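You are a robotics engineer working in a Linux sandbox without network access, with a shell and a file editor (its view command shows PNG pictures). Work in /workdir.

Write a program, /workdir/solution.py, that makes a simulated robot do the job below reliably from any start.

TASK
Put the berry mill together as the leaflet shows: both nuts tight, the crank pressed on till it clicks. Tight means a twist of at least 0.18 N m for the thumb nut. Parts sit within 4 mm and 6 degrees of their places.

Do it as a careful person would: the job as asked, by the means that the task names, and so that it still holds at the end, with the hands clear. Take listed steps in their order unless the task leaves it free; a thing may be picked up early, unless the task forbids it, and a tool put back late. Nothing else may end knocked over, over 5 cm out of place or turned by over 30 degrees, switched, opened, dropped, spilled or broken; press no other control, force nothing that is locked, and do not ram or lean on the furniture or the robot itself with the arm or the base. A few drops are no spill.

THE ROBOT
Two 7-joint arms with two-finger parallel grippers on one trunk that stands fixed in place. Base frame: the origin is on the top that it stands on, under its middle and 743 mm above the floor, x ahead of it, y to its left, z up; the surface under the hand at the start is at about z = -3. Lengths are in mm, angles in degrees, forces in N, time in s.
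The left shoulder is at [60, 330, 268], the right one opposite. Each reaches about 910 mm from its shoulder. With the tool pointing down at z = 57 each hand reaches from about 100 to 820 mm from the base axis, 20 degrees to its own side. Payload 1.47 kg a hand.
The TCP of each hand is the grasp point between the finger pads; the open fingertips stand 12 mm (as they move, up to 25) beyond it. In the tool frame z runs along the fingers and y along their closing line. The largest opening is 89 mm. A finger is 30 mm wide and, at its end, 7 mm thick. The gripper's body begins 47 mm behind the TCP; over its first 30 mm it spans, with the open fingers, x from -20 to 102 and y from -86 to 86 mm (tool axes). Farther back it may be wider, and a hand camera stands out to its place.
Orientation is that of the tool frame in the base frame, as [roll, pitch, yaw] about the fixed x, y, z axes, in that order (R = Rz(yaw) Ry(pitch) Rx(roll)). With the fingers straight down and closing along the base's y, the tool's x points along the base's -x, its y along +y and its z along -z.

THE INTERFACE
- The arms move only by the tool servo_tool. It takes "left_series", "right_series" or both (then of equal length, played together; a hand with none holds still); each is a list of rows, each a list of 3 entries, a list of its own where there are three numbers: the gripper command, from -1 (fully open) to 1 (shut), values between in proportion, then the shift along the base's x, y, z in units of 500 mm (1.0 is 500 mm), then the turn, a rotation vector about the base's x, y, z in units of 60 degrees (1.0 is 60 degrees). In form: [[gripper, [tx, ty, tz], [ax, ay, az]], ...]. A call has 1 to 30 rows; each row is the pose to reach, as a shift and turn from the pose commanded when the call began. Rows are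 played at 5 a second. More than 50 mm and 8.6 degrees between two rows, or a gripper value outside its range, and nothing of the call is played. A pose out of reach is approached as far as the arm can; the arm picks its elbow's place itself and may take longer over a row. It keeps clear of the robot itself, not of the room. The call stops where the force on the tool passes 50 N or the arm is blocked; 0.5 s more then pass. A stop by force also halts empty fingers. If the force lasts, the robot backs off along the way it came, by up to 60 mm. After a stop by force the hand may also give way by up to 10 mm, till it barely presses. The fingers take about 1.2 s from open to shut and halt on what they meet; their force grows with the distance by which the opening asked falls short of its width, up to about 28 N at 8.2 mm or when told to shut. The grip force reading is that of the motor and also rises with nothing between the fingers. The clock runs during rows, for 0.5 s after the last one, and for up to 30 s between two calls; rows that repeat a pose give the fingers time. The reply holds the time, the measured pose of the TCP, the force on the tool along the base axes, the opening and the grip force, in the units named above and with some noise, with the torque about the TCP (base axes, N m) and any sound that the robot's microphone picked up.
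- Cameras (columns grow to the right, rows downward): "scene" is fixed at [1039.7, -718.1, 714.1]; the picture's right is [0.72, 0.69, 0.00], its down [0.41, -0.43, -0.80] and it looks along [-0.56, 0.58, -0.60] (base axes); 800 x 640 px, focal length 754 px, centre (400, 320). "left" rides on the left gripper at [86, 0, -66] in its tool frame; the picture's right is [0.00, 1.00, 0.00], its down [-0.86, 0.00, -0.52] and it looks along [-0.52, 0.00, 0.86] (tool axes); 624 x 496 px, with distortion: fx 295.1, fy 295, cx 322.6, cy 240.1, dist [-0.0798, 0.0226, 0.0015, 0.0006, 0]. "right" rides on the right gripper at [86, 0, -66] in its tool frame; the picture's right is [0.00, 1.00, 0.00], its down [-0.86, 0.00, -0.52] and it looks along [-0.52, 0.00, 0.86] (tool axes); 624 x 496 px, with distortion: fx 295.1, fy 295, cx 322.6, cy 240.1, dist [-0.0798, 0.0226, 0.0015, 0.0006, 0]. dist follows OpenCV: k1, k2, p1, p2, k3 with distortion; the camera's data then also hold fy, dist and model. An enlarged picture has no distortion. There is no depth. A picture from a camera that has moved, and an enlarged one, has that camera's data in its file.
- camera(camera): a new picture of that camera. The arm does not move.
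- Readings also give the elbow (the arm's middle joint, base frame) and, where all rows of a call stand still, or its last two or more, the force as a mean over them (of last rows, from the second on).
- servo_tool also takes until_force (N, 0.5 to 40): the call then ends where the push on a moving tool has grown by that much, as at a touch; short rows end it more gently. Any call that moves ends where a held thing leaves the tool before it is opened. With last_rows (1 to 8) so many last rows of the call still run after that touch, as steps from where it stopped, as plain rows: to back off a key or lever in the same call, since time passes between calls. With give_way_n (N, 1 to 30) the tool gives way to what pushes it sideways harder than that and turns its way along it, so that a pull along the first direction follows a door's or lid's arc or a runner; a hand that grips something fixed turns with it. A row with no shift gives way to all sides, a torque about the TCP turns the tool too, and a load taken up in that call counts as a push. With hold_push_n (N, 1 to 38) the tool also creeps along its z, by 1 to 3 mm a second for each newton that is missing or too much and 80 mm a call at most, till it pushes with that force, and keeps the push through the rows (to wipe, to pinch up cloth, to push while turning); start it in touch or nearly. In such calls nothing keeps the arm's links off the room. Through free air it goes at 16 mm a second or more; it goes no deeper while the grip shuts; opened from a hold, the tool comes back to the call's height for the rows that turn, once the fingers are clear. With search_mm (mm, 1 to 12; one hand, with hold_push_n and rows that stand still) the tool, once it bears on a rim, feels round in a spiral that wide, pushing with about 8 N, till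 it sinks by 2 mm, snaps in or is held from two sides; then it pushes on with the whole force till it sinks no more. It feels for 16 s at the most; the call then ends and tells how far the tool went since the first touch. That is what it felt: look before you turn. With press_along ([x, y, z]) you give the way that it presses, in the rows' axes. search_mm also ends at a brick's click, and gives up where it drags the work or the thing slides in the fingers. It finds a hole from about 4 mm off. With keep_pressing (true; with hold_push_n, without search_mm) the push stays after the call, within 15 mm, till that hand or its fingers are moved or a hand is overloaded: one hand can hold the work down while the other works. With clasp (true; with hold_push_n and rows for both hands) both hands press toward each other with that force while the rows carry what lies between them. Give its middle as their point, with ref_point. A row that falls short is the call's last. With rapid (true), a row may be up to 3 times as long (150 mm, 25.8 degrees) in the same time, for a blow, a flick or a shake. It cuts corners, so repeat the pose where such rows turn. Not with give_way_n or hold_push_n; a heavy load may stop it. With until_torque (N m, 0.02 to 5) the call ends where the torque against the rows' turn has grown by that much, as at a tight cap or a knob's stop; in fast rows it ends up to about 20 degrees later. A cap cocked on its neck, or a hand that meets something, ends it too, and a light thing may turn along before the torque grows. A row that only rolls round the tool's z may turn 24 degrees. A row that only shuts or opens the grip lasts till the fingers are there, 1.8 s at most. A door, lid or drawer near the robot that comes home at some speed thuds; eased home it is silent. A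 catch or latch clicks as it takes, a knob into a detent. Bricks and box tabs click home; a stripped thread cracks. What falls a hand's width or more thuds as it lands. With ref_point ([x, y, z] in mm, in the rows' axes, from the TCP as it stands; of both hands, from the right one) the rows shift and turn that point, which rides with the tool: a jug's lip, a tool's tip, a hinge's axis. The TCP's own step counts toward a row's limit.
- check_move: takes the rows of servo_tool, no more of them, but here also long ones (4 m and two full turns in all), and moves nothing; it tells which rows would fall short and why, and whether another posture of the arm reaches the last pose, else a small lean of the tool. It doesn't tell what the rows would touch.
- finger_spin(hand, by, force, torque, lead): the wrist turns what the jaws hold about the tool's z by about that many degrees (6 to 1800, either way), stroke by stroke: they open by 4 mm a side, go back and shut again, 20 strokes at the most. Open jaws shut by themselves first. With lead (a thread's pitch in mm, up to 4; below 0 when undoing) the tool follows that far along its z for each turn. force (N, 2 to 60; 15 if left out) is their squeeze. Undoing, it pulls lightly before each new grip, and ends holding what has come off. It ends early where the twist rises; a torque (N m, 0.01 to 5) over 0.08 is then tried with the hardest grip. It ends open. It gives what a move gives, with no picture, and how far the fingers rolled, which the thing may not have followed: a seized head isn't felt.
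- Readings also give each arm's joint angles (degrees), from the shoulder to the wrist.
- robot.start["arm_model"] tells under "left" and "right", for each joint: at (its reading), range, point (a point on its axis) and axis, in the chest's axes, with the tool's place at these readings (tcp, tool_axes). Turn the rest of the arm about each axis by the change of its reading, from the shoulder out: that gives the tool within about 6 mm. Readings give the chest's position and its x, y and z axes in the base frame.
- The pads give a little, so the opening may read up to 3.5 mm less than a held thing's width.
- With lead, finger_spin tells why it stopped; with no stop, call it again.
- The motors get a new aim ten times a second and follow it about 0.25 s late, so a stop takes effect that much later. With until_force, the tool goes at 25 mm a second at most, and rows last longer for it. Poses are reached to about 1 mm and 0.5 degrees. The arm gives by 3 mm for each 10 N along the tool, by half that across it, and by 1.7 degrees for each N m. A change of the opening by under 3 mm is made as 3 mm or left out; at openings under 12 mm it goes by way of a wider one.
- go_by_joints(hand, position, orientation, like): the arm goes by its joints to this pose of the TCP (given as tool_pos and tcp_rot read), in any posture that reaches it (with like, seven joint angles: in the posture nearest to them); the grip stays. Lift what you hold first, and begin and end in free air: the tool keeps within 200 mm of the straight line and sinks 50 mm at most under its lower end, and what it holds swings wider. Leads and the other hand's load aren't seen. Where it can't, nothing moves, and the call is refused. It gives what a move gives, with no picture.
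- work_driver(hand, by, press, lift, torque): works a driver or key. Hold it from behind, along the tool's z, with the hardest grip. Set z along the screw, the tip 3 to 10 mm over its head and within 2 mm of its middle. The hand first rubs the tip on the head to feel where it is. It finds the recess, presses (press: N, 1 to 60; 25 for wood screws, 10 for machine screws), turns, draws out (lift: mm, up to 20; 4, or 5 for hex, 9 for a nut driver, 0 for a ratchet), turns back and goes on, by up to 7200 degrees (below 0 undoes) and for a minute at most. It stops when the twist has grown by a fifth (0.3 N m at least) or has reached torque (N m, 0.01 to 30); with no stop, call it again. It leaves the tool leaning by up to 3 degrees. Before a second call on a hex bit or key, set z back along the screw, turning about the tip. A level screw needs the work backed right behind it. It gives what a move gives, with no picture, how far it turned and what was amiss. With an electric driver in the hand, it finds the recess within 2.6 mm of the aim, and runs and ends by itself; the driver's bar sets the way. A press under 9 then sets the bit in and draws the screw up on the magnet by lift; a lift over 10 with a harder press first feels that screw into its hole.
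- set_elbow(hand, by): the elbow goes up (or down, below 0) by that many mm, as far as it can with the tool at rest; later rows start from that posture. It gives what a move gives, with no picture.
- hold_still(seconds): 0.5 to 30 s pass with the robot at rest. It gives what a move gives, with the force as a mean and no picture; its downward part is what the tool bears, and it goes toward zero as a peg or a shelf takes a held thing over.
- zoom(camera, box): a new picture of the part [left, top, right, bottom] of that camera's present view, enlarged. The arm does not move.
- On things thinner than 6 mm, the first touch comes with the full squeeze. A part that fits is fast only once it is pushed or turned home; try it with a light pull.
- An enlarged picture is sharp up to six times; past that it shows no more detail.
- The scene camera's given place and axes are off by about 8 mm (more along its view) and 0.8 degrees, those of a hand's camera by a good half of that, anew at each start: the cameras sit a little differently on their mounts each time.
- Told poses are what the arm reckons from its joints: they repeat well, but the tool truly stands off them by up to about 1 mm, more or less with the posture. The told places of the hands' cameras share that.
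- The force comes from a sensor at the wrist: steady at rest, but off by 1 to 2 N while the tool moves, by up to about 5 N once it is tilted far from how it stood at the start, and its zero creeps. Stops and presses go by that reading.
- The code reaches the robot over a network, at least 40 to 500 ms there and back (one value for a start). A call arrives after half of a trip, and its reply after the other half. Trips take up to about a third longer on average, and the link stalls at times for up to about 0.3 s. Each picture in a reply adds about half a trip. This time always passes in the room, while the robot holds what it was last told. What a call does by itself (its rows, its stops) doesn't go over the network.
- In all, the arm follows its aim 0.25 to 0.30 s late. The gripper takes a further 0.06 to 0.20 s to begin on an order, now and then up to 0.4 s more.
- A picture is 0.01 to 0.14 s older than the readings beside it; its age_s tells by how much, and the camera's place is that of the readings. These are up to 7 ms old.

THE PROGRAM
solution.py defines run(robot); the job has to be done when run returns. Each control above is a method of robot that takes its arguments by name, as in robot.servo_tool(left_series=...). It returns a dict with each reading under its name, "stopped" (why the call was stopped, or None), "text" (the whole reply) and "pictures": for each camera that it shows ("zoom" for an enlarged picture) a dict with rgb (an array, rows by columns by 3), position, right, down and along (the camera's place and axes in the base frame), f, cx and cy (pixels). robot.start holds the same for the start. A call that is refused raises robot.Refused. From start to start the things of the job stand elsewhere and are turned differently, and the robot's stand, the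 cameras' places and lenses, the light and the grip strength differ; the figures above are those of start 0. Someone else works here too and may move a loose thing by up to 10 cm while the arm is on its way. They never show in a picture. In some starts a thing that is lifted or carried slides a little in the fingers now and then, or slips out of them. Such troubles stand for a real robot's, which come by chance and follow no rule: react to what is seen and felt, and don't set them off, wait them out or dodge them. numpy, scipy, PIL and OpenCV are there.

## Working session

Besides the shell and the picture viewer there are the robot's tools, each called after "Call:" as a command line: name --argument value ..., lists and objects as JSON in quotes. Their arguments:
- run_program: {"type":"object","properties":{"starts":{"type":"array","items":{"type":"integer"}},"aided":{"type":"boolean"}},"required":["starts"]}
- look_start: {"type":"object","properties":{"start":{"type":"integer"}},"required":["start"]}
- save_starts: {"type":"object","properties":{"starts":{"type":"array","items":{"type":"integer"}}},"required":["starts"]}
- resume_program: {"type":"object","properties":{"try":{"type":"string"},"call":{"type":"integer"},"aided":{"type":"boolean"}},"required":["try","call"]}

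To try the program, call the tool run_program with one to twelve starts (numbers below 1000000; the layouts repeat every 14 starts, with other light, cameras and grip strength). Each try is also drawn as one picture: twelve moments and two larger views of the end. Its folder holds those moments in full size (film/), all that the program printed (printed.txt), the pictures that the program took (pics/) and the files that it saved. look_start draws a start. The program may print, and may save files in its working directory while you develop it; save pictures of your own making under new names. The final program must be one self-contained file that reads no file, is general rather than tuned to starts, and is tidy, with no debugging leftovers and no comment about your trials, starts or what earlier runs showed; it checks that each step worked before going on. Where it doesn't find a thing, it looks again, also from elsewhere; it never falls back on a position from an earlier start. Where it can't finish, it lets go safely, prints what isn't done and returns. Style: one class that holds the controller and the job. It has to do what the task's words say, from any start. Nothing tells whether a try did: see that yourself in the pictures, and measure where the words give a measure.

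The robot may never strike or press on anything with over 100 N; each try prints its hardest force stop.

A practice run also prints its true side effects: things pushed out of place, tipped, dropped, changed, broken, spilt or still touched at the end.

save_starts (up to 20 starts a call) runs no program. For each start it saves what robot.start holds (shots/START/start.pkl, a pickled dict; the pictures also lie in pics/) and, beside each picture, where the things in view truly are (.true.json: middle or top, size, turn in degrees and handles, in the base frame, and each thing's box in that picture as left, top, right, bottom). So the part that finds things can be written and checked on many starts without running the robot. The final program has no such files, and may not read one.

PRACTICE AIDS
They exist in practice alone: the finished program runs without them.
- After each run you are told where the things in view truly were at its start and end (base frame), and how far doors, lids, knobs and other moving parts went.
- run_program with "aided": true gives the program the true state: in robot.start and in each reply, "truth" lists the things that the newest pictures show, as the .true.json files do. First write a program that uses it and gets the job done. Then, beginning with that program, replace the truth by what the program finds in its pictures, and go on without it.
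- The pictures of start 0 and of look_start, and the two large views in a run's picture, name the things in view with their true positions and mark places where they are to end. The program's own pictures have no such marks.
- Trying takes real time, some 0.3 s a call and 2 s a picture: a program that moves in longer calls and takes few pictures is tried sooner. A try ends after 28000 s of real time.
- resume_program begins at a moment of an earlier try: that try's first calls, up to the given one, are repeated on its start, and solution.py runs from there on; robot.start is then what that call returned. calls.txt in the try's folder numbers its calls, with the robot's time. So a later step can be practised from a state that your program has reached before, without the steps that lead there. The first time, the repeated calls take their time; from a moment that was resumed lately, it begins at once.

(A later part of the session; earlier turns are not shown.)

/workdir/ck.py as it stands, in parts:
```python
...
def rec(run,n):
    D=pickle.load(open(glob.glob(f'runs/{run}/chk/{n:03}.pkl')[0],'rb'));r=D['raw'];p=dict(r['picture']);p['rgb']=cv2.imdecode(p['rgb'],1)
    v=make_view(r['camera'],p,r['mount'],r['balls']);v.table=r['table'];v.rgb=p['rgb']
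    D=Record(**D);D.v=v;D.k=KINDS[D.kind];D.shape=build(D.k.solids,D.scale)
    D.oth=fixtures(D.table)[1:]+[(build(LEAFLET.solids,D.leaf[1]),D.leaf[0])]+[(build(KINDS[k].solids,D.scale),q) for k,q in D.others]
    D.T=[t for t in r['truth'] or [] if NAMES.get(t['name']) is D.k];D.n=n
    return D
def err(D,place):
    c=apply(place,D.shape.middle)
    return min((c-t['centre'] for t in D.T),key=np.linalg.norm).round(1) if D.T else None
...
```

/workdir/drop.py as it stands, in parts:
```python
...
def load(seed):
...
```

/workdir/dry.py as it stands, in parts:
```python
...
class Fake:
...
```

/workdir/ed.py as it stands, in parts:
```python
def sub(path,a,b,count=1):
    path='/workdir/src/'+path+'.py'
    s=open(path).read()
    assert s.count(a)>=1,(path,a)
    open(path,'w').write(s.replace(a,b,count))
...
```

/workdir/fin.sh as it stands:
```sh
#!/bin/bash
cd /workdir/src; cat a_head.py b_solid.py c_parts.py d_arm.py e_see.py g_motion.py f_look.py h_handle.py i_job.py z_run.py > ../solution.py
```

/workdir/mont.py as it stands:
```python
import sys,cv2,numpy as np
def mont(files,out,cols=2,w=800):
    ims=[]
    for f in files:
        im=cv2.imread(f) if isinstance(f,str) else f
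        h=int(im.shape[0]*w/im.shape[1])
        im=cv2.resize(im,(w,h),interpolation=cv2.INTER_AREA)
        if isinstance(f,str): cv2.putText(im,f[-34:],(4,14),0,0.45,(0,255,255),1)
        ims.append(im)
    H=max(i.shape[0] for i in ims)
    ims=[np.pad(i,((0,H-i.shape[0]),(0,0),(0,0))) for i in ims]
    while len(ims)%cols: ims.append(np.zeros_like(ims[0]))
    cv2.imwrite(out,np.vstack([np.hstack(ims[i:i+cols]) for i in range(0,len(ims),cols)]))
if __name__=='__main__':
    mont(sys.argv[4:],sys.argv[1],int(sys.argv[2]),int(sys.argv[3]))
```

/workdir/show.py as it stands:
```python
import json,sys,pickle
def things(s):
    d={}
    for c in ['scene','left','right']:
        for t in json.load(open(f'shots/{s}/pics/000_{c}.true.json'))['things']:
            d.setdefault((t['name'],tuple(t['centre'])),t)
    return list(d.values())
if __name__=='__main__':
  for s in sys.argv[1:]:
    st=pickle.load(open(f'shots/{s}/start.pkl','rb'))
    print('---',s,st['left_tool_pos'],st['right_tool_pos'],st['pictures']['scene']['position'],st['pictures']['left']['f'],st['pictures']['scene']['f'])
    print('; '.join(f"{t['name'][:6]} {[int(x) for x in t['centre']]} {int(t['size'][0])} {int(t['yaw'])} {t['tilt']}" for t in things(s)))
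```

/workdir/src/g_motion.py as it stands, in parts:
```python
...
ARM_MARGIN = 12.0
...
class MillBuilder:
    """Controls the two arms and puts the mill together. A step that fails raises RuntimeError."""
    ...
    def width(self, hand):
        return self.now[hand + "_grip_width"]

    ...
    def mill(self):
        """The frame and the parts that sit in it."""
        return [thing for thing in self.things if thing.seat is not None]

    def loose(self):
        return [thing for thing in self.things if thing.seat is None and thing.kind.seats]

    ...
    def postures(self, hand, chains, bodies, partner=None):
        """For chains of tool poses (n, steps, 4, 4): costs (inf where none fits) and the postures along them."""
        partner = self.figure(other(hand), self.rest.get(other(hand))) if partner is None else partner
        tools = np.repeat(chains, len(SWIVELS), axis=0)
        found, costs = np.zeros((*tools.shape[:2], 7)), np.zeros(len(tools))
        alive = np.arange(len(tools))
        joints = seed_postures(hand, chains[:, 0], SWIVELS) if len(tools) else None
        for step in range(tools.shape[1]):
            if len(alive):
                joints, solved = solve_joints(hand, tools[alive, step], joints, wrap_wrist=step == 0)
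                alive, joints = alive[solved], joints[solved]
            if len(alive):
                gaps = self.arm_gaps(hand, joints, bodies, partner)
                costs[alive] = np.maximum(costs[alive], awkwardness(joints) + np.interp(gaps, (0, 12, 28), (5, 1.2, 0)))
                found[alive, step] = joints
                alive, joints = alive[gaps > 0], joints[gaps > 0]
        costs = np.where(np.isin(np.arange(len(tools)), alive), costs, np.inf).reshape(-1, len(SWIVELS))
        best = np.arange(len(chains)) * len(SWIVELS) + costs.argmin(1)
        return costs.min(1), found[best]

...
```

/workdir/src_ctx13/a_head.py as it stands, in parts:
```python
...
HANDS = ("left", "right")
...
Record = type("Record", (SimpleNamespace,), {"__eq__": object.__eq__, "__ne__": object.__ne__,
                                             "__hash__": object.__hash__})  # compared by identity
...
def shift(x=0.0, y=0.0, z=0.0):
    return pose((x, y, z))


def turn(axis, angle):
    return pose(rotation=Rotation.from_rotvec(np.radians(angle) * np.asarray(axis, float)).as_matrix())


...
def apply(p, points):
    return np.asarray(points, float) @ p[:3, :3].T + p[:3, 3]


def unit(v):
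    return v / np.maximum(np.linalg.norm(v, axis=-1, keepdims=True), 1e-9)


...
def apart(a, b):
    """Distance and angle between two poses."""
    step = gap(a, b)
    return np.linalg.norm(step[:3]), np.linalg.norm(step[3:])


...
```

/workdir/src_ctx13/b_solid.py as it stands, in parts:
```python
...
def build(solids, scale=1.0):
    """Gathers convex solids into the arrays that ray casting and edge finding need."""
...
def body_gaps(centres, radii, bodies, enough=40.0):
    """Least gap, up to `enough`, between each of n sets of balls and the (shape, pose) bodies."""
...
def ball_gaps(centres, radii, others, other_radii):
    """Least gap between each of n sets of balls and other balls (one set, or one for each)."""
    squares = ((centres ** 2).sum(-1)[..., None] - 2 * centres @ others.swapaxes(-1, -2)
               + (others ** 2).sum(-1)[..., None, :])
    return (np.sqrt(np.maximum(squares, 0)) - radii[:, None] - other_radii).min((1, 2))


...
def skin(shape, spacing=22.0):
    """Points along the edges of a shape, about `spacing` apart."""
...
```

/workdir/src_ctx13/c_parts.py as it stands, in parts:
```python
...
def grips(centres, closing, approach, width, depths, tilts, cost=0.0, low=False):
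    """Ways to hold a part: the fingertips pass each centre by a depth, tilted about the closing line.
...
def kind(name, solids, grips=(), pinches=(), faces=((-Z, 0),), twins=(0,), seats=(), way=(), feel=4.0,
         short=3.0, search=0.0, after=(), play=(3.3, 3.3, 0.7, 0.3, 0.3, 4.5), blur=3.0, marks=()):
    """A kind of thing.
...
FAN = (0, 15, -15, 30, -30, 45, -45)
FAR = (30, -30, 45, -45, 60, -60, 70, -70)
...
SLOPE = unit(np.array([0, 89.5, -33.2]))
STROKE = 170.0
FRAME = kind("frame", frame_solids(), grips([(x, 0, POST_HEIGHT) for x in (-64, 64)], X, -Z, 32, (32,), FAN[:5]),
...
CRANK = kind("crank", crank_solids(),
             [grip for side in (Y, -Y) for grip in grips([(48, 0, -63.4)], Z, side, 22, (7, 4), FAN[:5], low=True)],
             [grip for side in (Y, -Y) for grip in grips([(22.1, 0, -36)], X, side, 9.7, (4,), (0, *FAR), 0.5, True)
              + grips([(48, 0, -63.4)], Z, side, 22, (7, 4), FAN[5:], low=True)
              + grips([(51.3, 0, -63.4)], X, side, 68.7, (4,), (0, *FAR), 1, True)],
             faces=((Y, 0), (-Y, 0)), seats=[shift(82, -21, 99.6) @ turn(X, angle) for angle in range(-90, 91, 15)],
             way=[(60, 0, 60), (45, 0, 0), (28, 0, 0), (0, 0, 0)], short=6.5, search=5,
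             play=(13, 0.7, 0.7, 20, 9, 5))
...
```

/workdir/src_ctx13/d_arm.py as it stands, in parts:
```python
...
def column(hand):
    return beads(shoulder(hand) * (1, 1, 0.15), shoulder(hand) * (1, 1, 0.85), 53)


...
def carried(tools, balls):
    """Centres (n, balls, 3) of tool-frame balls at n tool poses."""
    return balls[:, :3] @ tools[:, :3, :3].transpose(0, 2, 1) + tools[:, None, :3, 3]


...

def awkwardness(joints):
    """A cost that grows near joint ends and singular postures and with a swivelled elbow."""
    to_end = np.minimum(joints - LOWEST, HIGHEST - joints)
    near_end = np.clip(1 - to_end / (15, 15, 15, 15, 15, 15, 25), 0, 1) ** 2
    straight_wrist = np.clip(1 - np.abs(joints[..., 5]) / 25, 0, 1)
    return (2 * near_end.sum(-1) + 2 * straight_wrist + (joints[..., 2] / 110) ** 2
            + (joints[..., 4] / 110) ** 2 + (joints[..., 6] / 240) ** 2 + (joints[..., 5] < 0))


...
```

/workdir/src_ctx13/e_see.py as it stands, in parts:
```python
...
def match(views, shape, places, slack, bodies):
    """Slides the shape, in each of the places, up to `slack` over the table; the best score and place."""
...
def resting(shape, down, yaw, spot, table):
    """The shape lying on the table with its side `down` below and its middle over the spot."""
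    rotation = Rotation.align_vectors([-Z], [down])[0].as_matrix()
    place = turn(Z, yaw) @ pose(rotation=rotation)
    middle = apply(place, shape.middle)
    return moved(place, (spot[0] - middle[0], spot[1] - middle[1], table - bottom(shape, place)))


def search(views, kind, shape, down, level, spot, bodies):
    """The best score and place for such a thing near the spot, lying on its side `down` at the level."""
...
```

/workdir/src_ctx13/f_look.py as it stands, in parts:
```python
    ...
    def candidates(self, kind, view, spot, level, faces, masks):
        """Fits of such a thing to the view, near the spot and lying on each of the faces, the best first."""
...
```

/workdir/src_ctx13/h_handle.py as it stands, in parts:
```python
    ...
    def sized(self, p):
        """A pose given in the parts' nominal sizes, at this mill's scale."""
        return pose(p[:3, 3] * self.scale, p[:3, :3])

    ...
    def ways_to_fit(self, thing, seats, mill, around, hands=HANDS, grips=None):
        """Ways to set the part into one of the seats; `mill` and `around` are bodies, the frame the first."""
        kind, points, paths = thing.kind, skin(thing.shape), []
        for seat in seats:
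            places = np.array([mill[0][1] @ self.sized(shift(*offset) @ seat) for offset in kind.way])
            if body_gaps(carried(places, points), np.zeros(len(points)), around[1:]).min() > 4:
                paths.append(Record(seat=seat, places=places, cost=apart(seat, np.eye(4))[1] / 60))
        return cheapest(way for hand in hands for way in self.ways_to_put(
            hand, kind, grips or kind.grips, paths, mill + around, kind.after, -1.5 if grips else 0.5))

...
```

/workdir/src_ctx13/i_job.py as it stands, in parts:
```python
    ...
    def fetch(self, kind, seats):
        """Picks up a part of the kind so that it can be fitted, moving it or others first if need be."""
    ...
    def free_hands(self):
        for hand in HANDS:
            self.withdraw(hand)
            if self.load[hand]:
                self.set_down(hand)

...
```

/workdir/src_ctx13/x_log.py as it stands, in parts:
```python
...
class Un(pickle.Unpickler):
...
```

View /workdir/v/a.png

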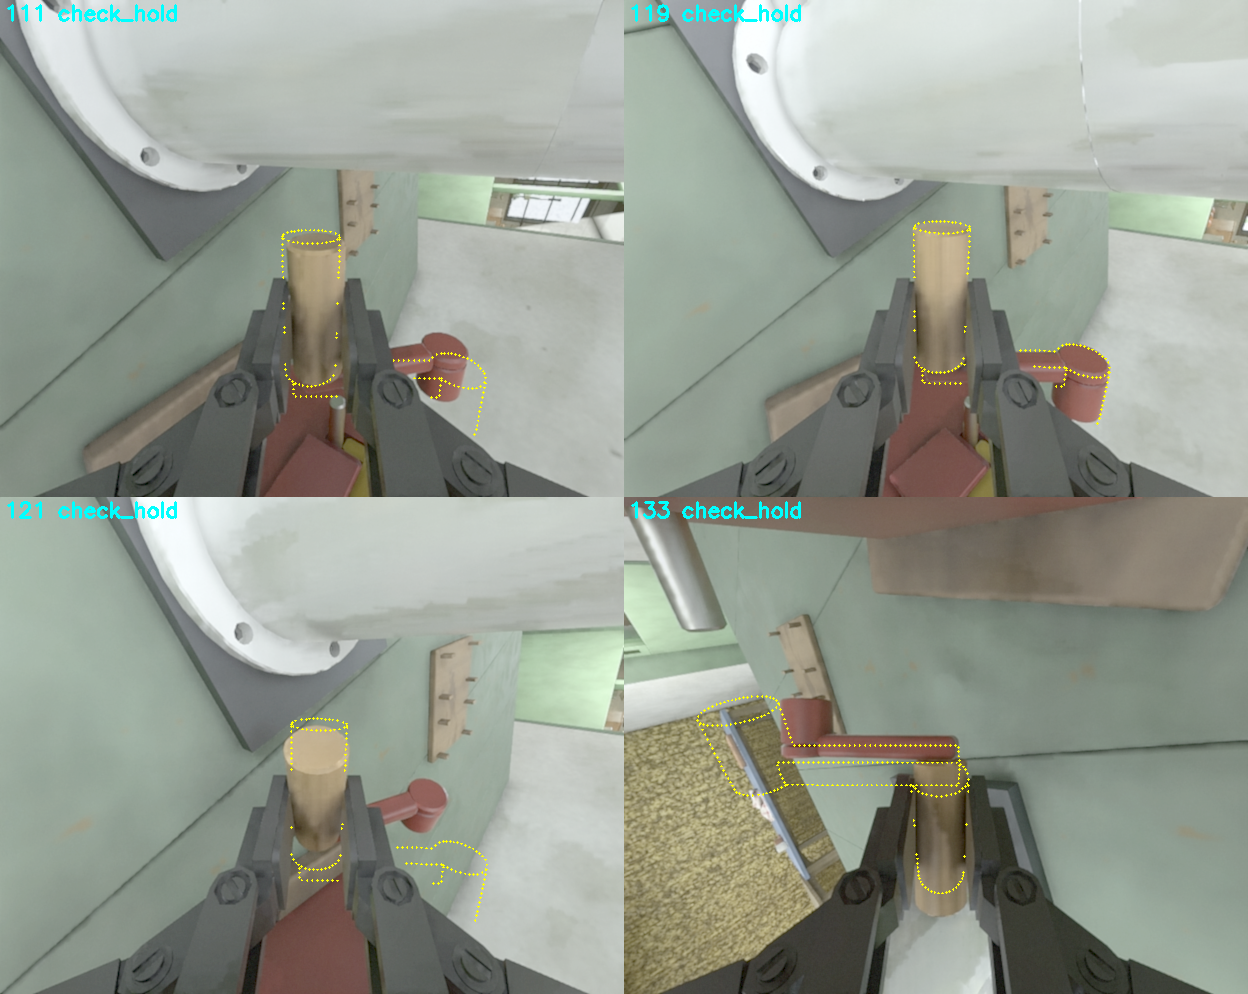

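```bash
cd /workdir && f=runs/058_start3100; grep -n "askew in the fingers moved" $f/dev.txt | cut -d: -f1 | while read n; do sed -n "$((n-7)),$((n))p" $f/dev.txt | grep -v "^sight" | sed -E "s/sup \[[^]]*\] //; s/, /,/g" | cut -c1-150; echo; done; sed -n '417,419p;442,449p;478,485p' $f/calls.txt | tr '\n' ';'; echo; grep -n "SITE\|site\|drag\|== place" $f/dev.txt | head; sed -n '/def call/,/def look/p' src/x_log.py | cut -c1-260
```

```text
 . 414 servo {'until_f': 9}  l [398.7,-71.8,40.8] F [-0.3,0.1,-0.7] w 21.6 q [41,28,5,112,18,45,-116]  
 . 415 servo   l [424.5,-56.0,136.9] F [-0.2,0.2,-0.6] w 21.6 q [40,20,2,106,16,59,-116]  
check_hold #109 crank ok moved 2.7 1.3 agr [0.97 0.8 ] err [ 1.2 -0.5  1.4] yaw -1.1 tilt 90
 . 417 go_by   l [146.6,24.2,129.6] F [-0.2,-0.1,-0.7] w 21.6 q [67,10,4,123,3,84,-99]  
 . 418 go_by   l [145.2,251.1,104.9] F [11.2,-16.3,-0.6] w 21.2 q [69,-5,10,158,-16,85,-107] DEV10 
begin left cost 2.8 open 27 z [ 0.11  0.86 -0.49]
check_hold #111 crank FAIL the crank lies askew in the fingers moved 0.0 0.0 agr 0 err [-4.1 -8.4  3.1] yaw -4.9 tilt 88

 . 442 go_by   l [123.9,114.2,225.8] F [-0.2,-0.2,-0.6] w 21.6 q [67,-19,2,136,4,96,-115]  
 . 443 go_by   l [138.2,250.7,118.5] F [0.1,-0.6,-0.8] w 21.6 q [74,-22,1,163,-13,84,-117]  
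begin left cost 2.6 open 27 z [ 0.04  0.73 -0.69]
check_hold #119 crank ok moved 0.8 0.5 agr [0.97 0.83] err [-0.4 -1.7  0.7] yaw -0.8 tilt 90
 . 446 servo   l [152.8,245.2,60.0] F [-0.3,0.1,-0.7] w 21.2 q [72,-8,0,164,-18,69,-114]  
check_hold #121 crank FAIL the crank lies askew in the fingers moved 0.0 0.0 agr 0 err [  2.6 -11.4  11.3] yaw -11.6 tilt 70

 . 478 go_by   l [140.9,245.6,129.7] F [-0.3,-0.1,-0.4] w 21.6 q [120,-36,-34,166,-30,94,85]  
 . 479 go_by   l [138.0,252.1,116.9] F [-0.3,-0.1,-0.6] w 21.6 q [115,-34,-29,168,-28,90,83]  
begin left cost 3.1 open 27 z [ 0.3   0.64 -0.71]
check_hold #131 crank ok moved 0.6 0.6 agr [0.93 0.99] err [-0.1 -0.7  1. ] yaw 0.6 tilt 89
 . 482 servo   l [148.7,250.4,56.9] F [-0.5,-0.4,-0.8] w 20.9 q [114,-18,-33,171,-33,71,83]  
check_hold #133 crank FAIL the crank lies askew in the fingers moved 0.0 0.0 agr 0 err [ 1.2 -8.8  7.9] yaw -7.8 tilt 71

 . 513 go_by   l [227.9,129.4,286.6] F [-0.4,0.1,-0.7] w 21.6 q [77,-25,-7,132,-21,98,51]  
 . 514 go_by   l [135.2,252.3,121.5] F [6.7,-5.6,5.7] w 21.6 q [136,-49,-47,168,-37,101,96]  
begin left cost 3.7 open 27 z [ 0.33  0.6  -0.73]
check_hold #143 crank ok moved 1.4 2.3 agr [0.93 0.99] err [ 0.5 -0.3  0.7] yaw -0.9 tilt 91
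 . 517 servo   l [149.0,248.2,58.3] F [-0.4,-0.1,-0.3] w 20.9 q [141,-30,-65,168,-44,81,95]  
check_hold #145 crank FAIL the crank lies askew in the fingers moved 0.0 0.0 agr 0 err [ 3.5 -8.5  7.2] yaw -10.6 tilt 65

 . 549 go_by   l [145.0,110.1,218.4] F [-0.2,-0.1,-0.5] w 21.6 q [69,-18,6,137,-5,93,51]  
 . 550 go_by   l [141.2,258.8,105.3] F [3.5,-8.6,3.3] w 21.2 q [87,-10,3,163,-20,84,78]  
begin left cost 3.0 open 27 z [ 0.35  0.79 -0.5 ]
check_hold #155 crank ok moved 1.5 4.9 agr [0.74 0.98] err [-1.4 -6.5  3.6] yaw 3.4 tilt 86
 . 553 servo   l [151.2,261.8,43.9] F [-0.4,0.1,-0.5] w 20.9 q [86,4,4,165,-27,69,85]  
check_hold #157 crank FAIL the crank lies askew in the fingers moved 0.0 0.0 agr [0.39 0.98] err [ 15.  -23.6   9.3] yaw -22.8 tilt 63

417 1083.4 s go_by_joints;418 1085.0 s go_by_joints;419 1085.2 s zoom;442 1120.0 s go_by_joints;443 1121.4 s go_by_joints;444 1121.7 s zoom;445 1122.0 s zoom;446 1124.3 s servo_tool;447 1124.5 s zoom;448 1124.8 s zoom;449 1126.9 s servo_tool;478 1170.0 s go_by_joints;479 1171.1 s go_by_joints;480 1171.2 s zoom;481 1171.8 s zoom;482 1174.0 s servo_tool;483 1174.2 s zoom;484 1174.8 s zoom;485 1176.9 s servo_tool;
55:== place_frame  | call 78 t 153.7 real 227 sim 128 cpu 41 MB 311
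56:SITE [320. 248.],177->[320. 198.],157
    def call(s,control,**k):
        s.ncall=getattr(s,'ncall',0)+1;t=time.time()
        if s.now['time_s']-getattr(s,'tstep',0)>900: s.tstep=s.now['time_s'];raise TimeoutError('step too long')
        try: r=MillBuilder.call(s,control,**k)
        except s.robot.Refused as e: print(s.ncall,'REFUSED',control,e,np.round(k.get('position',0)),np.round(k.get('like',0)));raise
        except RuntimeError: s.line(control,k,s.now);raise
        s.simt=getattr(s,'simt',0)+time.time()-t
        if control!='zoom': s.line(control,k,r)
        return r
    def line(s,control,k,r):
        h=k.get('hand') or ('left' if 'left_series' in k else 'right')
        print(' .',s.ncall,control[:5],{a[:7]:(np.round(b,1).tolist() if isinstance(b,list) else b) for a,b in k.items() if 'series' not in a and a not in('position','orientation','like','hand')} or '','STOP' if r['stopped'] else '',h[0],r[h+'_tool_pos'],'F',r
    def look(s,camera,*a):
```

```bash
cd /workdir && export OMP_NUM_THREADS=1 && grep -n "^CRANK_ARM" -A5 src/c_parts.py && cat > t104.py <<'E'
exec(open('ck.py').read().split("if __name__")[0])
print=builtins.print
from scipy.spatial import ConvexHull
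for n in (111,119,121,131,133,143,155):
    D=rec('058_start3100',n);pts=apply(D.before,skin(D.shape));c=column('left')
    d=np.linalg.norm(pts[:,:2]-(60,330),axis=1);print(n,'gap',ball_gaps(pts[None],np.zeros(len(pts)),c[:,:3],c[:,3]).round(1),'r',d.min().round(1),'at',pts[d.argmin()].round())
sh=build(CRANK.solids);h=ConvexHull(sh.corners);F={}
for e,s in zip(h.equations,h.simplices):
    a,b,c=sh.corners[s];k=tuple(e.round(2));F[k]=F.get(k,0)+np.linalg.norm(np.cross(b-a,c-a))/2
for k,v in sorted(F.items(),key=lambda p:-p[1])[:16]: print(np.array(k),round(v))
D=rec('058_start3100',203);print(D.T)
E
python t104.py; python ck.py 058_start3100 202r 203r 213r 224r
```

```text
8:CRANK_ARM = [rod(0, (0, 0), 10.8, 0.3, 27, RED), box((17.3, 27), (-5.4, 5.4), (-70.3, -9), RED)]
9-
10-
11-def frame_solids():
12-    solids = []
13-    for side in (-1, 1):
111 gap [20.5] r 72.2 at [119. 288.  86.]
119 gap [13.6] r 66.1 at [109. 286.  94.]
121 gap [28.] r 80.9 at [124. 281.  36.]
131 gap [16.6] r 69.2 at [112. 284.  95.]
133 gap [25.9] r 78.8 at [123. 283.  35.]
143 gap [13.9] r 66.6 at [111. 287.  96.]
155 gap [15.4] r 67.3 at [118. 296.  88.]
[  0.     1.    -0.   -10.89] 2685
[ -0.    -1.    -0.   -10.89] 2685
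[-0.39 -0.91 -0.17 -9.82] 403
[-0.39  0.91 -0.17 -9.82] 403
[  1.    0.   -0.  -85.3] 366
[-1.   0.  -0.   0.3] 366
[-0.96 -0.   -0.28 -2.71] 334
[  0.73   0.11   0.67 -27.09] 291
[  0.73  -0.11   0.67 -27.09] 291
[  0.7   -0.33   0.64 -26.51] 277
[  0.7    0.33   0.64 -26.51] 277
[  0.61   0.56   0.56 -24.98] 251
[  0.61  -0.56   0.56 -24.98] 251
[  0.44   0.8    0.41 -21.6 ] 222
[  0.44  -0.8    0.41 -21.6 ] 222
[  0.17   0.97   0.15 -15.13] 201
[{'name': 'crank', 'centre': [291.0, -31.0, 26.0], 'size': [85.0, 22.0, 85.0], 'yaw': -116.0, 'tilt': 15, 'foot_top_z': [-26.0, 78.0]}]
```

View /workdir/v/a.png

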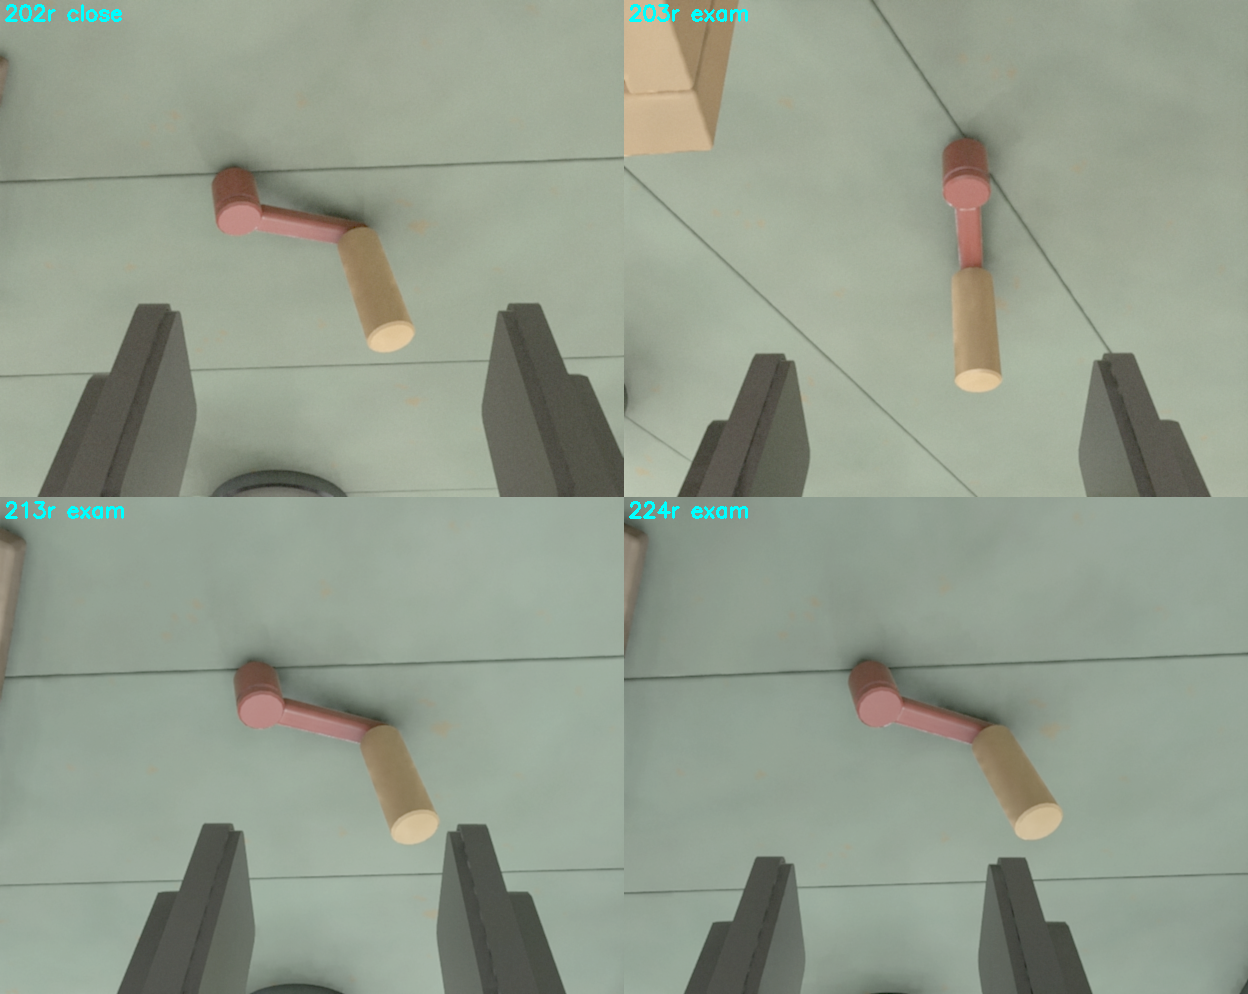

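```bash
cd /workdir && grep -n "^def awkwardness" -A8 src/d_arm.py && python - <<'E'
from ed import *
sub('d_arm','def awkwardness(','''def tightness(room):
    """The cost of having only so much room to spare."""
    return np.interp(room, (0, 12, 28), (5, 1.2, 0))


def awkwardness(''')
sub('g_motion','awkwardness(joints) + np.interp(gaps, (0, 12, 28), (5, 1.2, 0)))','awkwardness(joints) + tightness(gaps))')
sub('h_handle','''        for seat in seats:
            places = np.array([mill[0][1] @ self.sized(shift(*offset) @ seat) for offset in kind.way])
            if body_gaps(carried(places, points), np.zeros(len(points)), around[1:]).min() > 4:
                paths.append(Record(seat=seat, places=places, cost=apart(seat, np.eye(4))[1] / 60))
''','''        columns, radii = np.vstack([column(hand) for hand in HANDS]), np.zeros(len(points))
        for seat in seats:
            places = np.array([mill[0][1] @ self.sized(shift(*offset) @ seat) for offset in kind.way])
            room = ball_gaps(carried(places, points), radii, columns[:, :3], columns[:, 3]).min() - 2 * ARM_MARGIN
            if room > 0 and body_gaps(carried(places, points), radii, around[1:]).min() > 4:
                paths.append(Record(seat=seat, places=places, cost=apart(seat, np.eye(4))[1] / 60 + tightness(room)))
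''')
sub('c_parts','STROKE = 170.0','HEEL = unit(np.array([-59.5, 0, -17]))\nSTROKE = 170.0')
sub('c_parts','''             faces=((Y, 0), (-Y, 0)), seats=[shift(82, -21, 99.6) @ turn(X, angle) for angle in range(-90, 91, 15)],
''','''             faces=((Y, 0), (-Y, 0), (HEEL, 1)),
             seats=[shift(82, -21, 99.6) @ turn(X, angle) for angle in range(-90, 91, 15)],
''')
E
bash dall.sh | grep -v calls | sed -E 's/ \([0-9]+\)//g'; cat drop.py | cut -c1-250
```

```text
200:def awkwardness(joints):
201-    """A cost that grows near joint ends and singular postures and with a swivelled elbow."""
202-    to_end = np.minimum(joints - LOWEST, HIGHEST - joints)
203-    near_end = np.clip(1 - to_end / (15, 15, 15, 15, 15, 15, 25), 0, 1) ** 2
204-    straight_wrist = np.clip(1 - np.abs(joints[..., 5]) / 25, 0, 1)
205-    return (2 * near_end.sum(-1) + 2 * straight_wrist + (joints[..., 2] / 110) ** 2
206-            + (joints[..., 4] / 110) ** 2 + (joints[..., 6] / 240) ** 2 + (joints[..., 5] < 0))
207-
208-
== 14 pan:r1.1 shor:r0.5 long:l1.4 cap:l0.5 cap:r0.8 nut:r0.3 nut:l0.5 nut:l7.8 LAY[220  90] nut:r0.6 nut:r0.2 hopp:r3.4 cran:l2.1 The mill is put together.
== 1 SITE [244. 314.],-94->[344. 164.],-74 cap:r0.0 LAY[445 -90] nut:r0.1 LAY[445 225] fram:l0.4 pan:l2.0 LAY[181 -56] pan:r2.7 shor:l0.6 long:l0.6 cap:l0.5 cap:l4.5 nut:l0.3 nut:l0.2 nut:l0.4 nut:l0.9 hopp:l0.1 cran:l2.4 The mill is put together.
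== 2 pan:r1.4 shor:r0.7 long:l1.0 cap:r0.8 cap:r1.1 nut:r0.3 nut:r0.2 nut:r0.2 nut:r0.1 hopp:r0.1 cran:r2.0 The mill is put together.
== 3 SITE [427.  68.],50->[427.  18.],30 fram:l0.0 pan:r1.9 shor:l0.7 long:l0.6 cap:l0.4 cap:l1.1 nut:l0.3 nut:l0.2 nut:l0.3 nut:l0.2 hopp:r1.4 cran:r2.3 The mill is put together.
== 4 pan:r0.7 shor:r0.3 long:l1.7 cap:l0.3 cap:l0.5 nut:l0.3 nut:l0.2 nut:r1.3 nut:r0.2 hopp:r0.1 cran:r2.0 The mill is put together.
== 5 SITE [481.  83.],-165->[581.  33.],-165 fram:l0.0 pan:r0.8 LAY[ 681 -186] pan:l0.9 shor:l0.3 long:l0.5 cap:l0.4 cap:r0.8 nut:l0.6 nut:l0.2 nut:r0.6 nut:r0.2 hopp:l2.7 cran:l1.9 The mill is put together.
== 6 SITE [319. 249.],177->[319.  99.],157 cran:r0.2 LAY[349 -38] fram:r0.0 pan:l2.4 shor:l0.5 long:l0.8 cap:l0.6 cap:l2.9 nut:l0.4 nut:l0.2 nut:l1.7 nut:l0.2 hopp:l0.1 cran:l2.4 The mill is put together.
== 7 SITE [404.  14.],46->[354. 114.],46 pan:r0.6 LAY[ 297 -315] cap:r0.1 LAY[265 225] fram:l0.0 pan:r2.6 shor:l0.6 long:l0.5 cap:r0.7 cap:l1.5 nut:l0.3 nut:l0.1 nut:l0.3 nut:l0.2 hopp:l0.4 cran:l2.6 The mill is put together.
== 8 pan:r1.0 shor:r0.3 long:r0.8 cap:r0.5 cap:r0.5 nut:r0.3 nut:r0.1 nut:r1.3 nut:r0.1 hopp:r2.1 cran:r2.4 LAY[475 -40] cran:r1.7 The mill is put together.
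== 9 SITE [157. -66.],-108->[ 307. -116.],-128 pan:l0.6 LAY[569 141] nut:l0.1 LAY[ 445 -135] fram:l0.0 pan:l1.6 shor:l0.6 long:l1.1 cap:l0.4 cap:l0.5 nut:l0.3 nut:l0.2 nut:l0.6 nut:l1.1 hopp:r0.6 cran:r3.6 The mill is put together.
== 10 SITE [149.  70.],106->[299.  20.],86 fram:r0.1 hopp:r0.0 LAY[ 625 -270] pan:r3.1 shor:r1.9 long:l3.9 LAY[431 405] long:l0.7 cap:l0.4 cap:l0.5 nut:l0.3 nut:l0.1 nut:l0.4 nut:l0.2 hopp:r0.4 cran:r2.5 The mill is put together.
== 11 pan:r1.9 shor:r0.4 long:r0.8 cap:r0.4 cap:r0.9 nut:r0.3 nut:r0.2 nut:l0.6 nut:l0.2 hopp:r1.1 cran:r3.0 LAY[754   4] cran:r3.2 The mill is put together.
== 12 SITE [ 355. -199.],-85->[ 455. -199.],-85 fram:r0.0 pan:r3.4 shor:r0.4 long:l1.5 cap:l0.4 cap:l6.2 nut:l0.3 nut:l0.2 nut:r0.5 nut:r0.1 hopp:r0.0 cran:r1.9 The mill is put together.
== 13 pan:r0.8 shor:r0.3 long:r0.6 cap:r0.4 cap:r1.8 nut:r0.3 nut:r0.2 nut:r0.2 nut:r0.1 hopp:r4.6 cran:r1.8 LAY[539  24] cran:r2.0 The mill is put together.
import sys,glob,re
ARG=sys.argv[1:];sys.argv=sys.argv[:1]
exec(open('dry.py').read())
print=builtins.print
CASES=[]
for d in sorted(glob.glob('runs/03[79]_start*')+glob.glob('runs/042_start*')):
    k=0
    for l in open(d+'/dev.txt'):
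        if l.startswith('== fit'): CASES.append((d,int(re.search(r'call (\d+)',l).group(1)),k));k+=1
class D2(Dry):
    def say(s,x): s.said.append(x)
    def begin(s,w,**k): s.w=MillBuilder.begin(s,w,**k);return s.w
    def draw_out(s,t):
        s.gw=0;s.tch=True
        try: MillBuilder.draw_out(s,t)
        finally: s.tch=False;t.lost=False
        t.place=moved(t.place,s.w.pull);s.say('DRAW')
def load(seed):
    rng=np.random.default_rng(seed);d,c,k=CASES[rng.integers(len(CASES))]
    st,pics=Un(open(f'{d}/st/{c}.pkl','rb')).load()
    r=Fake(dict(st['now'],pictures=pics));m=D2.__new__(D2);m.__dict__.update(st);m.robot=r;r.m=m;m.views=[];m.mishaps=(RuntimeError,);m.said=[];m.t0=time.time()
    r.w={h:m.width(h) for h in HANDS}
    kind,seats=STEPS[k];t=[t for t in m.loose() if t.kind is kind][0]
    p0=apply(t.place,t.shape.middle);B=m.bodies(t)[1:];pts=skin(t.shape,6.)
    while 1:
        spot=p0+np.r_[rng.normal(0,25,2),0] if rng.random()<.4 else p0+rng.random()*(m.frame.place[:3,3]-p0)+np.r_[rng.normal(0,50,2),0]
        if inside(m.outline,spot)>10: break
    down=kind.faces[rng.integers(len(kind.faces)) if rng.random()<.5 else 0][0]
    P=resting(t.shape,down,rng.uniform(0,360),spot,m.table)
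    def g(P): 
        a=body_gaps(apply(P,pts)[None],np.zeros(len(pts)),B)[0]
        if a>0:
            q=np.vstack([apply(p,skin(s,10.)) for s,p in solid(x for x in m.things if x is not t)]);a=min(a,body_gaps(q[None],np.zeros(len(q)),[(t.shape,P)])[0])
        return a
    how='free'
    if g(P)<=0:
        h=500-cast(B,np.r_[spot[:2],500],-Z[None])[0][0]-m.table
        if 0<h<130 and g(moved(P,(h+.3)*Z))>0: P=moved(P,h*Z);how=f'on{h:.0f}'
        else:
            how='touch';P=next(Q for rad in np.arange(3,300,3) for a in rng.permutation(12) for Q in [moved(P,apply(turn(Z,30*a),(rad,0,0)))] if g(Q)>0)
    t.place=P
    near=sorted((body_gaps(apply(P,pts)[None],np.zeros(len(pts)),[b])[0],n) for n,b in [(f'room{i}',b) for i,b in enumerate(m.room)][1:]+[(x.kind.name,(x.shape,x.place)) for x in m.things if x is not t])
    return m,t,kind,seats,f"{seed} {d[5:]} {kind.name} {how} at{P[:2,3].round()} dn{np.round(down,1)} near {[(n,round(a)) for a,n in near if a<30]}"
if __name__=='__main__' and ARG:
  for seed in eval(ARG[0]):
    m,t,kind,seats,desc=load(seed);res='ok'
    for a in range(5):
        try: m.free_hands();m.fetch(kind,seats);res='ok';break
        except RuntimeError as e: res='FAIL '+str(e)
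    print(res,'|',desc,'|',len(m.said),m.said.count('DRAW'),int(time.time()-m.t0),flush=True)
```

```bash
cd /workdir && export OMP_NUM_THREADS=1 OPENBLAS_NUM_THREADS=1 && cat > t105.py <<'E'
import sys
exec(open('dry.py').read().split("if __name__")[0])
import glob,re
print=builtins.print
class D2(Dry):
    def say(s,x): s.said.append(x)
rng=np.random.default_rng(1)
for d in sorted(glob.glob('runs/058_start*')+glob.glob('runs/051_start*')):
    c=[int(re.search(r'call (\d+)',l).group(1)) for l in open(d+'/dev.txt') if l.startswith('== fit crank')][0]
    st,pics=Un(open(f'{d}/st/{c}.pkl','rb')).load()
    r=Fake(dict(st['now'],pictures=pics));m=D2.__new__(D2);m.__dict__.update(st);m.robot=r;r.m=m;m.views=[];m.mishaps=(RuntimeError,);m.said=[];m.t0=time.time()
    r.w={h:m.width(h) for h in HANDS}
    t=[t for t in m.loose() if t.kind is CRANK][0]
    t.place=resting(t.shape,HEEL,rng.uniform(0,360),apply(t.place,t.shape.middle),m.table)
    try: m.free_hands();m.fetch(CRANK,CRANK.seats);res='ok'
    except RuntimeError as e: res='FAIL '+str(e)
    print(d[5:],res,m.said,int(time.time()-m.t0),flush=True)
E
cat > t106.py <<'E'
exec(open('ck.py').read().split("if __name__")[0])
print=builtins.print
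import re
def cand(D):
    m=MillBuilder.__new__(MillBuilder);m.scale=D.scale;m.scenery=lambda *a:D.oth
    c=np.array(D.T[0]['centre'])
    fits=m.candidates(CRANK,D.v,c,D.table,CRANK.faces,[])
    return [(round(f.rating,2),f.flips,round(f.evidence,1)) for f in fits],err(D,fits[0].place) if fits else None
for n in (202,203,213,224): print(n,*cand(rec('058_start3100',n)))
for f in sorted(glob.glob('runs/05[1568]*/dev.txt')):
    for l in open(f):
        k=re.match(r'close #(\d+) crank \[\(0\.[6-9]',l)
        if k:
            D=rec(f[5:-8],int(k[1]))
            if D.T: print(f[5:-8],k[1],*cand(D))
            break
E
python t105.py > o3.txt 2>&1 & python t106.py 2>&1 | sed 's/np.float64//g'; wait; cat o3.txt
```

```text
Traceback (most recent call last):
  File "/workdir/t106.py", line 9, in <module>
    for n in (202,203,213,224): print(n,*cand(rec('058_start3100',n)))
                                              ~~~^^^^^^^^^^^^^^^^^^^
  File "<string>", line 7, in rec
NameError: name 'KINDS' is not defined. Did you mean: 'HANDS'?
Traceback (most recent call last):
  File "/workdir/t105.py", line 10, in <module>
    st,pics=Un(open(f'{d}/st/{c}.pkl','rb')).load()
            ^^
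NameError: name 'Un' is not defined
```

```bash
cd /workdir && export OMP_NUM_THREADS=1 OPENBLAS_NUM_THREADS=1 && ./mk.sh x_log.py; python t105.py > o3.txt 2>&1 & python t106.py 2>&1 | sed 's/np.float64//g'; wait; cat o3.txt
```

```text
202 [((0.73), 1, (4.2)), ((0.26), 0, (1.6)), ((0.12), 0, (0.7))] [ 0.2 -0.2 -1.4]
203 [((0.82), 1, (4.4)), ((0.09), 0, (0.5)), ((0.08), 0, (0.5))] [ 0.2 -0.5 -1.4]
213 [((0.72), 1, (4.1)), ((0.23), 0, (1.4)), ((0.06), 0, (0.4))] [ 0.4 -0.8 -1.4]
224 [((0.75), 1, (4.2)), ((0.17), 0, (1.0)), ((0.07), 0, (0.4))] [ 0.7 -0.9 -1.4]
051_start2822 5 [((0.78), 0, (4.4)), ((0.15), 0, (0.9)), ((0.07), 1, (0.4))] [ 0.1 -2.1 -0.2]
051_start2845 4 [((0.73), 0, (4.1)), ((0.14), 0, (0.8)), ((0.12), 1, (0.6))] [ 0.9 -0.  -0.9]
051_start2846 4 [((0.73), 0, (4.4)), ((0.27), 1, (1.5)), ((0.19), 0, (1.1))] [ 1.2  1.5 -1.1]
051_start2847 4 [((0.69), 0, (4.1)), ((0.4), 1, (2.1)), ((0.17), 0, (1.0))] [ 1.1  1.3 -1.1]
051_start2848 4 [((0.72), 0, (4.1)), ((0.12), 0, (0.7)), ((0.11), 1, (0.6))] [0.7 1.  0.2]
051_start2849 4 [((0.66), 0, (3.6)), ((0.18), 0, (1.0)), ((0.14), 1, (0.8))] [-0.1 -0.1 -0.6]
051_start2850 4 [((0.78), 0, (4.4)), ((0.15), 0, (0.8)), ((0.0), 1, (0.0))] [-0.6 -0.  -0.7]
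051_start2853 4 [((0.79), 0, (4.4)), ((0.3), 1, (1.6)), ((0.1), 0, (0.6))] [ 0.   1.1 -1.2]
055_start3032 4 [((0.84), 0, (4.7)), ((0.13), 1, (0.8)), ((0.11), 0, (0.6))] [0.8 2.3 0.3]
055_start3034 4 [((0.7), 0, (4.1)), ((0.15), 0, (0.9)), ((0.09), 1, (0.5))] [ 1.  -1.  -1.4]
055_start3035 4 [((0.83), 0, (4.6)), ((0.41), 1, (2.2)), ((0.18), 0, (1.0))] [-0.3  2.3 -0.9]
055_start3037 4 [((0.78), 0, (4.5)), ((0.15), 0, (0.9)), ((0.06), 1, (0.3))] [-1.3 -0.1 -0. ]
055_start3049 4 [((0.82), 0, (4.6)), ((0.33), 1, (1.8)), ((0.11), 0, (0.7))] [ 1.2  1.3 -0.3]
055_start3051 4 [((0.75), 0, (4.3)), ((0.12), 0, (0.7)), ((0.06), 1, (0.3))] [ 0.1 -0.  -0.2]
056_start3034 4 [((0.68), 0, (4.0)), ((0.15), 0, (0.9)), ((0.1), 1, (0.5))] [ 1.  -0.8 -0.9]
056_start3053 4 [((0.73), 0, (4.3)), ((0.18), 0, (1.0)), ((0.06), 1, (0.3))] [ 0.7  0.4 -1.3]
056_start3061 4 [((0.72), 0, (4.1)), ((0.19), 1, (1.0)), ((0.13), 0, (0.8))] [ 0.8  0.2 -0.7]
056_start3062 4 [((0.71), 0, (4.2)), ((0.22), 1, (1.2)), ((0.16), 0, (0.9))] [ 0.9 -0.5 -0.9]
056_start3067 4 [((0.73), 0, (4.3)), ((0.24), 1, (1.3)), ((0.15), 0, (0.9))] [ 1.4 -2.  -0.7]
056_start3076 4 [((0.64), 0, (3.8)), ((0.16), 0, (0.9)), ((0.09), 1, (0.5))] [-0.6 -0.1 -1. ]
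058_start3094 4 [((0.74), 0, (4.2)), ((0.22), 1, (1.2)), ((0.19), 0, (1.1))] [ 0.7 -0.3 -1. ]
058_start3095 4 [((0.74), 0, (4.4)), ((0.26), 1, (1.4)), ((0.17), 0, (1.0))] [ 1.8  0.  -0.6]
058_start3099 4 [((0.76), 0, (4.0)), ((0.14), 0, (0.8)), ((0.08), 1, (0.4))] [ 0.4  1.4 -0.5]
058_start3100 4 [((0.73), 0, (4.3)), ((0.32), 1, (1.6)), ((0.18), 0, (1.0))] [ 2.2  0.8 -0.3]
058_start3103 7 [((0.7), 0, (4.2)), ((0.41), 1, (2.3)), ((0.17), 0, (1.0))] [ 0.5 -0.8 -1.3]
058_start3106 4 [((0.71), 0, (4.2)), ((0.27), 1, (1.5)), ((0.19), 0, (1.2))] [1.3 1.6 0.1]
058_start3109 4 [((0.74), 0, (4.3)), ((0.18), 0, (1.0)), ((0.11), 1, (0.6))] [ 1.9 -0.9 -1.2]
058_start3114 4 [((0.75), 0, (4.5)), ((0.14), 0, (0.8)), ((0.11), 1, (0.6))] [-1.   1.   0.4]
051_start2822 FAIL the hands could not get at the crank or its seat [] 1
051_start2845 FAIL the hands could not get at the crank or its seat [] 3
051_start2846 FAIL the hands could not get at the crank or its seat [] 2
051_start2847 FAIL the hands could not get at the crank or its seat [] 2
051_start2848 ok ['cran:l1.6', 'LAY[324  -3]', 'cran:l3.4'] 2
051_start2849 FAIL the hands could not get at the crank or its seat [] 3
051_start2850 ok ['cran:r7.1', 'LAY[405  30]', 'cran:r1.7'] 2
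051_start2853 ok ['cran:r7.8'] 1
058_start3094 ok ['cran:r4.1'] 1
058_start3095 ok ['cran:r8.2'] 1
058_start3099 FAIL the hands could not get at the crank or its seat [] 2
058_start3100 FAIL the crank cannot be picked up for fitting ['cran:r2.1', 'LAY[307 -24]', 'cran:r0.3', 'LAY[279  -3]', 'cran:l0.6', 'LAY[262 -24]', 'cran:l0.6', 'LAY[262 -24]', 'cran:l0.5', 'LAY[262 -24]'] 151
058_start3103 ok ['cran:r2.6', 'LAY[ 270 -330]', 'cran:r5.3'] 2
058_start3106 FAIL the hands could not get at the crank or its seat [] 1
058_start3109 ok ['cran:l2.8', 'LAY[484   5]', 'cran:l1.8'] 4
058_start3114 FAIL the hands could not get at the crank or its seat [] 1
```

```bash
cd /workdir && export OMP_NUM_THREADS=1 OPENBLAS_NUM_THREADS=1 && python - <<'E'
from ed import *
sub('c_parts','''              + grips([(48, 0, -63.4)], Z, side, 22, (7, 4), FAN[5:], low=True)
''','''              + grips([(48, 0, -63.4)], Z, side, 22, (7, 4), FAN[5:], low=True)
              + grips([(62, 0, -63.4)], Z, side, 22, (7, 4), FAR[:6], 1.5, True)
''')
E
./mk.sh x_log.py; sed -i "s/^    c=\[int/    if '3100' in d: continue\n    c=[int/; s/print(d\[5:\],res,/print(d[5:],t.place[:2,3].round(),res,/" t105.py; python t105.py
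```

```text
051_start2822 [491. -20.] ok ['cran:r2.5', 'LAY[491 -20]', 'cran:r1.8'] 2
051_start2845 [155.   1.] ok ['cran:r3.4', 'LAY[155   1]', 'cran:l2.2'] 3
051_start2846 [358. 111.] ok ['cran:r2.0', 'LAY[358 111]', 'cran:r2.0'] 1
051_start2847 [656. 238.] FAIL the hands could not get at the crank or its seat [] 2
051_start2848 [324.  -3.] ok ['cran:l1.6', 'LAY[324  -3]', 'cran:l3.4'] 3
051_start2849 [178. -59.] ok ['cran:r3.5', 'LAY[ 199 -126]', 'cran:r2.0', 'LAY[178 -59]', 'cran:l2.1'] 9
051_start2850 [404.  30.] ok ['cran:r5.7', 'LAY[405  30]', 'cran:r1.7'] 2
051_start2853 [ 716. -185.] ok ['cran:r7.8'] 1
058_start3094 [718.  -5.] ok ['cran:r4.1'] 1
058_start3095 [531. -59.] ok ['cran:r8.2'] 1
058_start3099 [695. 266.] FAIL the hands could not get at the crank or its seat [] 2
058_start3103 [ 280. -288.] ok ['cran:r1.1', 'LAY[ 280 -320]', 'cran:r3.0'] 3
058_start3106 [ 765. -129.] ok ['cran:l2.7', 'LAY[ 765 -129]', 'cran:r2.3'] 1
058_start3109 [441.  10.] ok ['cran:l4.1'] 1
058_start3114 [307. -69.] ok ['cran:r2.3', 'LAY[307 -69]', 'cran:l2.9'] 3
```

```bash
cd /workdir && bash sh.sh 058_start3114 "Trouble" 1 34 2 150 | grep -v "^neigh"; sed -n '/^def run/,$p' src/x_log.py | cut -c1-240
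```

```text
sight #46 frame ok moved 0.2 0.0 agr [0.97 0.65] err [-1.2  1.1 -0.1] yaw 0.4 tilt 0
check_hold #47 long roller ok moved 7.5 0.6 agr [0.73 1.  ] err [ 5.3 -2.3  1.8] yaw -7.9 tilt 89
 . 186 servo uf4  l [330.6,176.9,148.4] F [0.4,-1.1,-0.3] w 37.1  
 . 187 servo uf3.0 STOP l [330.2,176.9,144.8] F [0.1,-1.2,-0.4] w 37.1  ['touch']
 . 188 servo uf3.0 STOP l [330.4,176.5,144.1] F [0.5,-1.1,-0.2] w 37.1  ['touch']
 . 189 servo   l [336.4,172.8,191.2] F [0.2,-0.9,-0.2] w 37.1  
 . 190 servo   l [330.1,176.4,149.2] F [0.0,-1.1,-0.2] w 37.1  
sight #48 frame ok moved 0.2 0.0 agr [0.97 0.6 ] err [-1.1  1.2 -0.2] yaw 0.4 tilt 0
check_hold #49 long roller ok moved 1.5 1.1 agr [0.71 1.  ] err [ 4.1 -2.2  1.6] yaw -13.0 tilt 88
 . 193 servo uf4  l [329.9,176.9,149.9] F [0.4,-1.3,-0.3] w 37.1  
 . 194 servo uf3.0 STOP l [330.0,176.5,145.2] F [0.3,-0.9,-0.5] w 37.1  ['touch']
 . 195 servo uf3.0 STOP l [330.1,176.4,144.8] F [0.3,-1.0,-0.5] w 37.1  ['touch']
 . 196 servo   l [330.2,176.8,188.3] F [0.3,-1.1,-0.4] w 37.1  
 . 197 servo   l [330.0,176.9,149.2] F [0.2,-1.2,-0.6] w 37.1  
sight #50 frame ok moved 0.2 0.0 agr [0.97 0.6 ] err [-1.   1.2 -0.4] yaw 0.4 tilt 0
check_hold #51 long roller ok moved 0.5 1.1 agr [0.75 1.  ] err [ 4.6 -2.2  1.5] yaw -14.0 tilt 88
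 . 200 servo uf4  l [331.8,176.2,148.3] F [0.1,-0.9,-0.4] w 37.1  
 . 201 servo uf3.0 STOP l [331.8,176.1,144.9] F [0.0,-1.1,-0.4] w 37.1  ['touch']
 . 202 servo uf3.0 STOP l [332.1,175.9,144.6] F [0.1,-1.4,-0.8] w 37.1  ['touch']
 . 203 servo   l [329.2,176.1,188.7] F [0.2,-1.5,-0.4] w 37.1  
 . 204 servo   l [331.7,175.1,148.4] F [0.2,-1.2,-0.2] w 37.1  
sight #52 frame ok moved 0.2 0.0 agr [0.97 0.63] err [-1.2  1.1 -0.3] yaw 0.4 tilt 0
check_hold #53 long roller ok moved 1.7 0.9 agr [0.73 0.99] err [ 3.  -1.3  1.5] yaw -9.8 tilt 89
 . 207 servo uf4  l [328.3,176.8,150.4] F [0.1,-1.5,-0.4] w 37.1  
 . 208 servo uf3.0 STOP l [328.5,176.6,145.1] F [0.5,-1.2,-0.4] w 36.7  ['touch']
 . 209 servo uf3.0 STOP l [328.7,176.5,145.0] F [0.1,-1.4,2.6] w 36.7  ['touch']
 . 210 servo   l [331.8,175.3,188.9] F [-0.1,-1.4,-0.2] w 36.7  
 . 211 servo   l [329.2,176.6,151.0] F [0.0,-1.3,-0.3] w 36.7  
sight #54 frame ok moved 0.3 0.0 agr [0.96 0.6 ] err [-1.1  1.4 -0.4] yaw 0.4 tilt 0
check_hold #55 long roller ok moved 2.3 0.1 agr [0.74 1.  ] err [ 4.7 -1.9  1.7] yaw -4.7 tilt 89
 . 214 servo uf4  l [332.7,176.3,148.5] F [0.1,-1.3,0.2] w 36.7  
 . 215 servo uf3.0 STOP l [332.6,175.4,145.2] F [0.0,-1.5,-0.5] w 36.7  ['touch']
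 . 216 servo uf3.0 STOP l [332.6,175.3,144.3] F [0.1,-1.4,-0.5] w 36.7  ['touch']
 . 217 servo   l [329.2,176.5,189.9] F [-0.1,-1.5,-0.5] w 36.7  
Trouble: the long roller does not go into its seat.
LAY long roller [227. -58.   9.] [0. 0. 1.]
 . 218 go_by   l [237.4,-54.3,143.7] F [-0.1,-1.5,-0.2] w 36.7  
def run(robot):
    m=Log(robot);m.t0=time.time();M.append(m)
    try: m.build_mill()
    except Exception: print(traceback.format_exc());builtins.print('CRASH')
    m.stamp('end')
```

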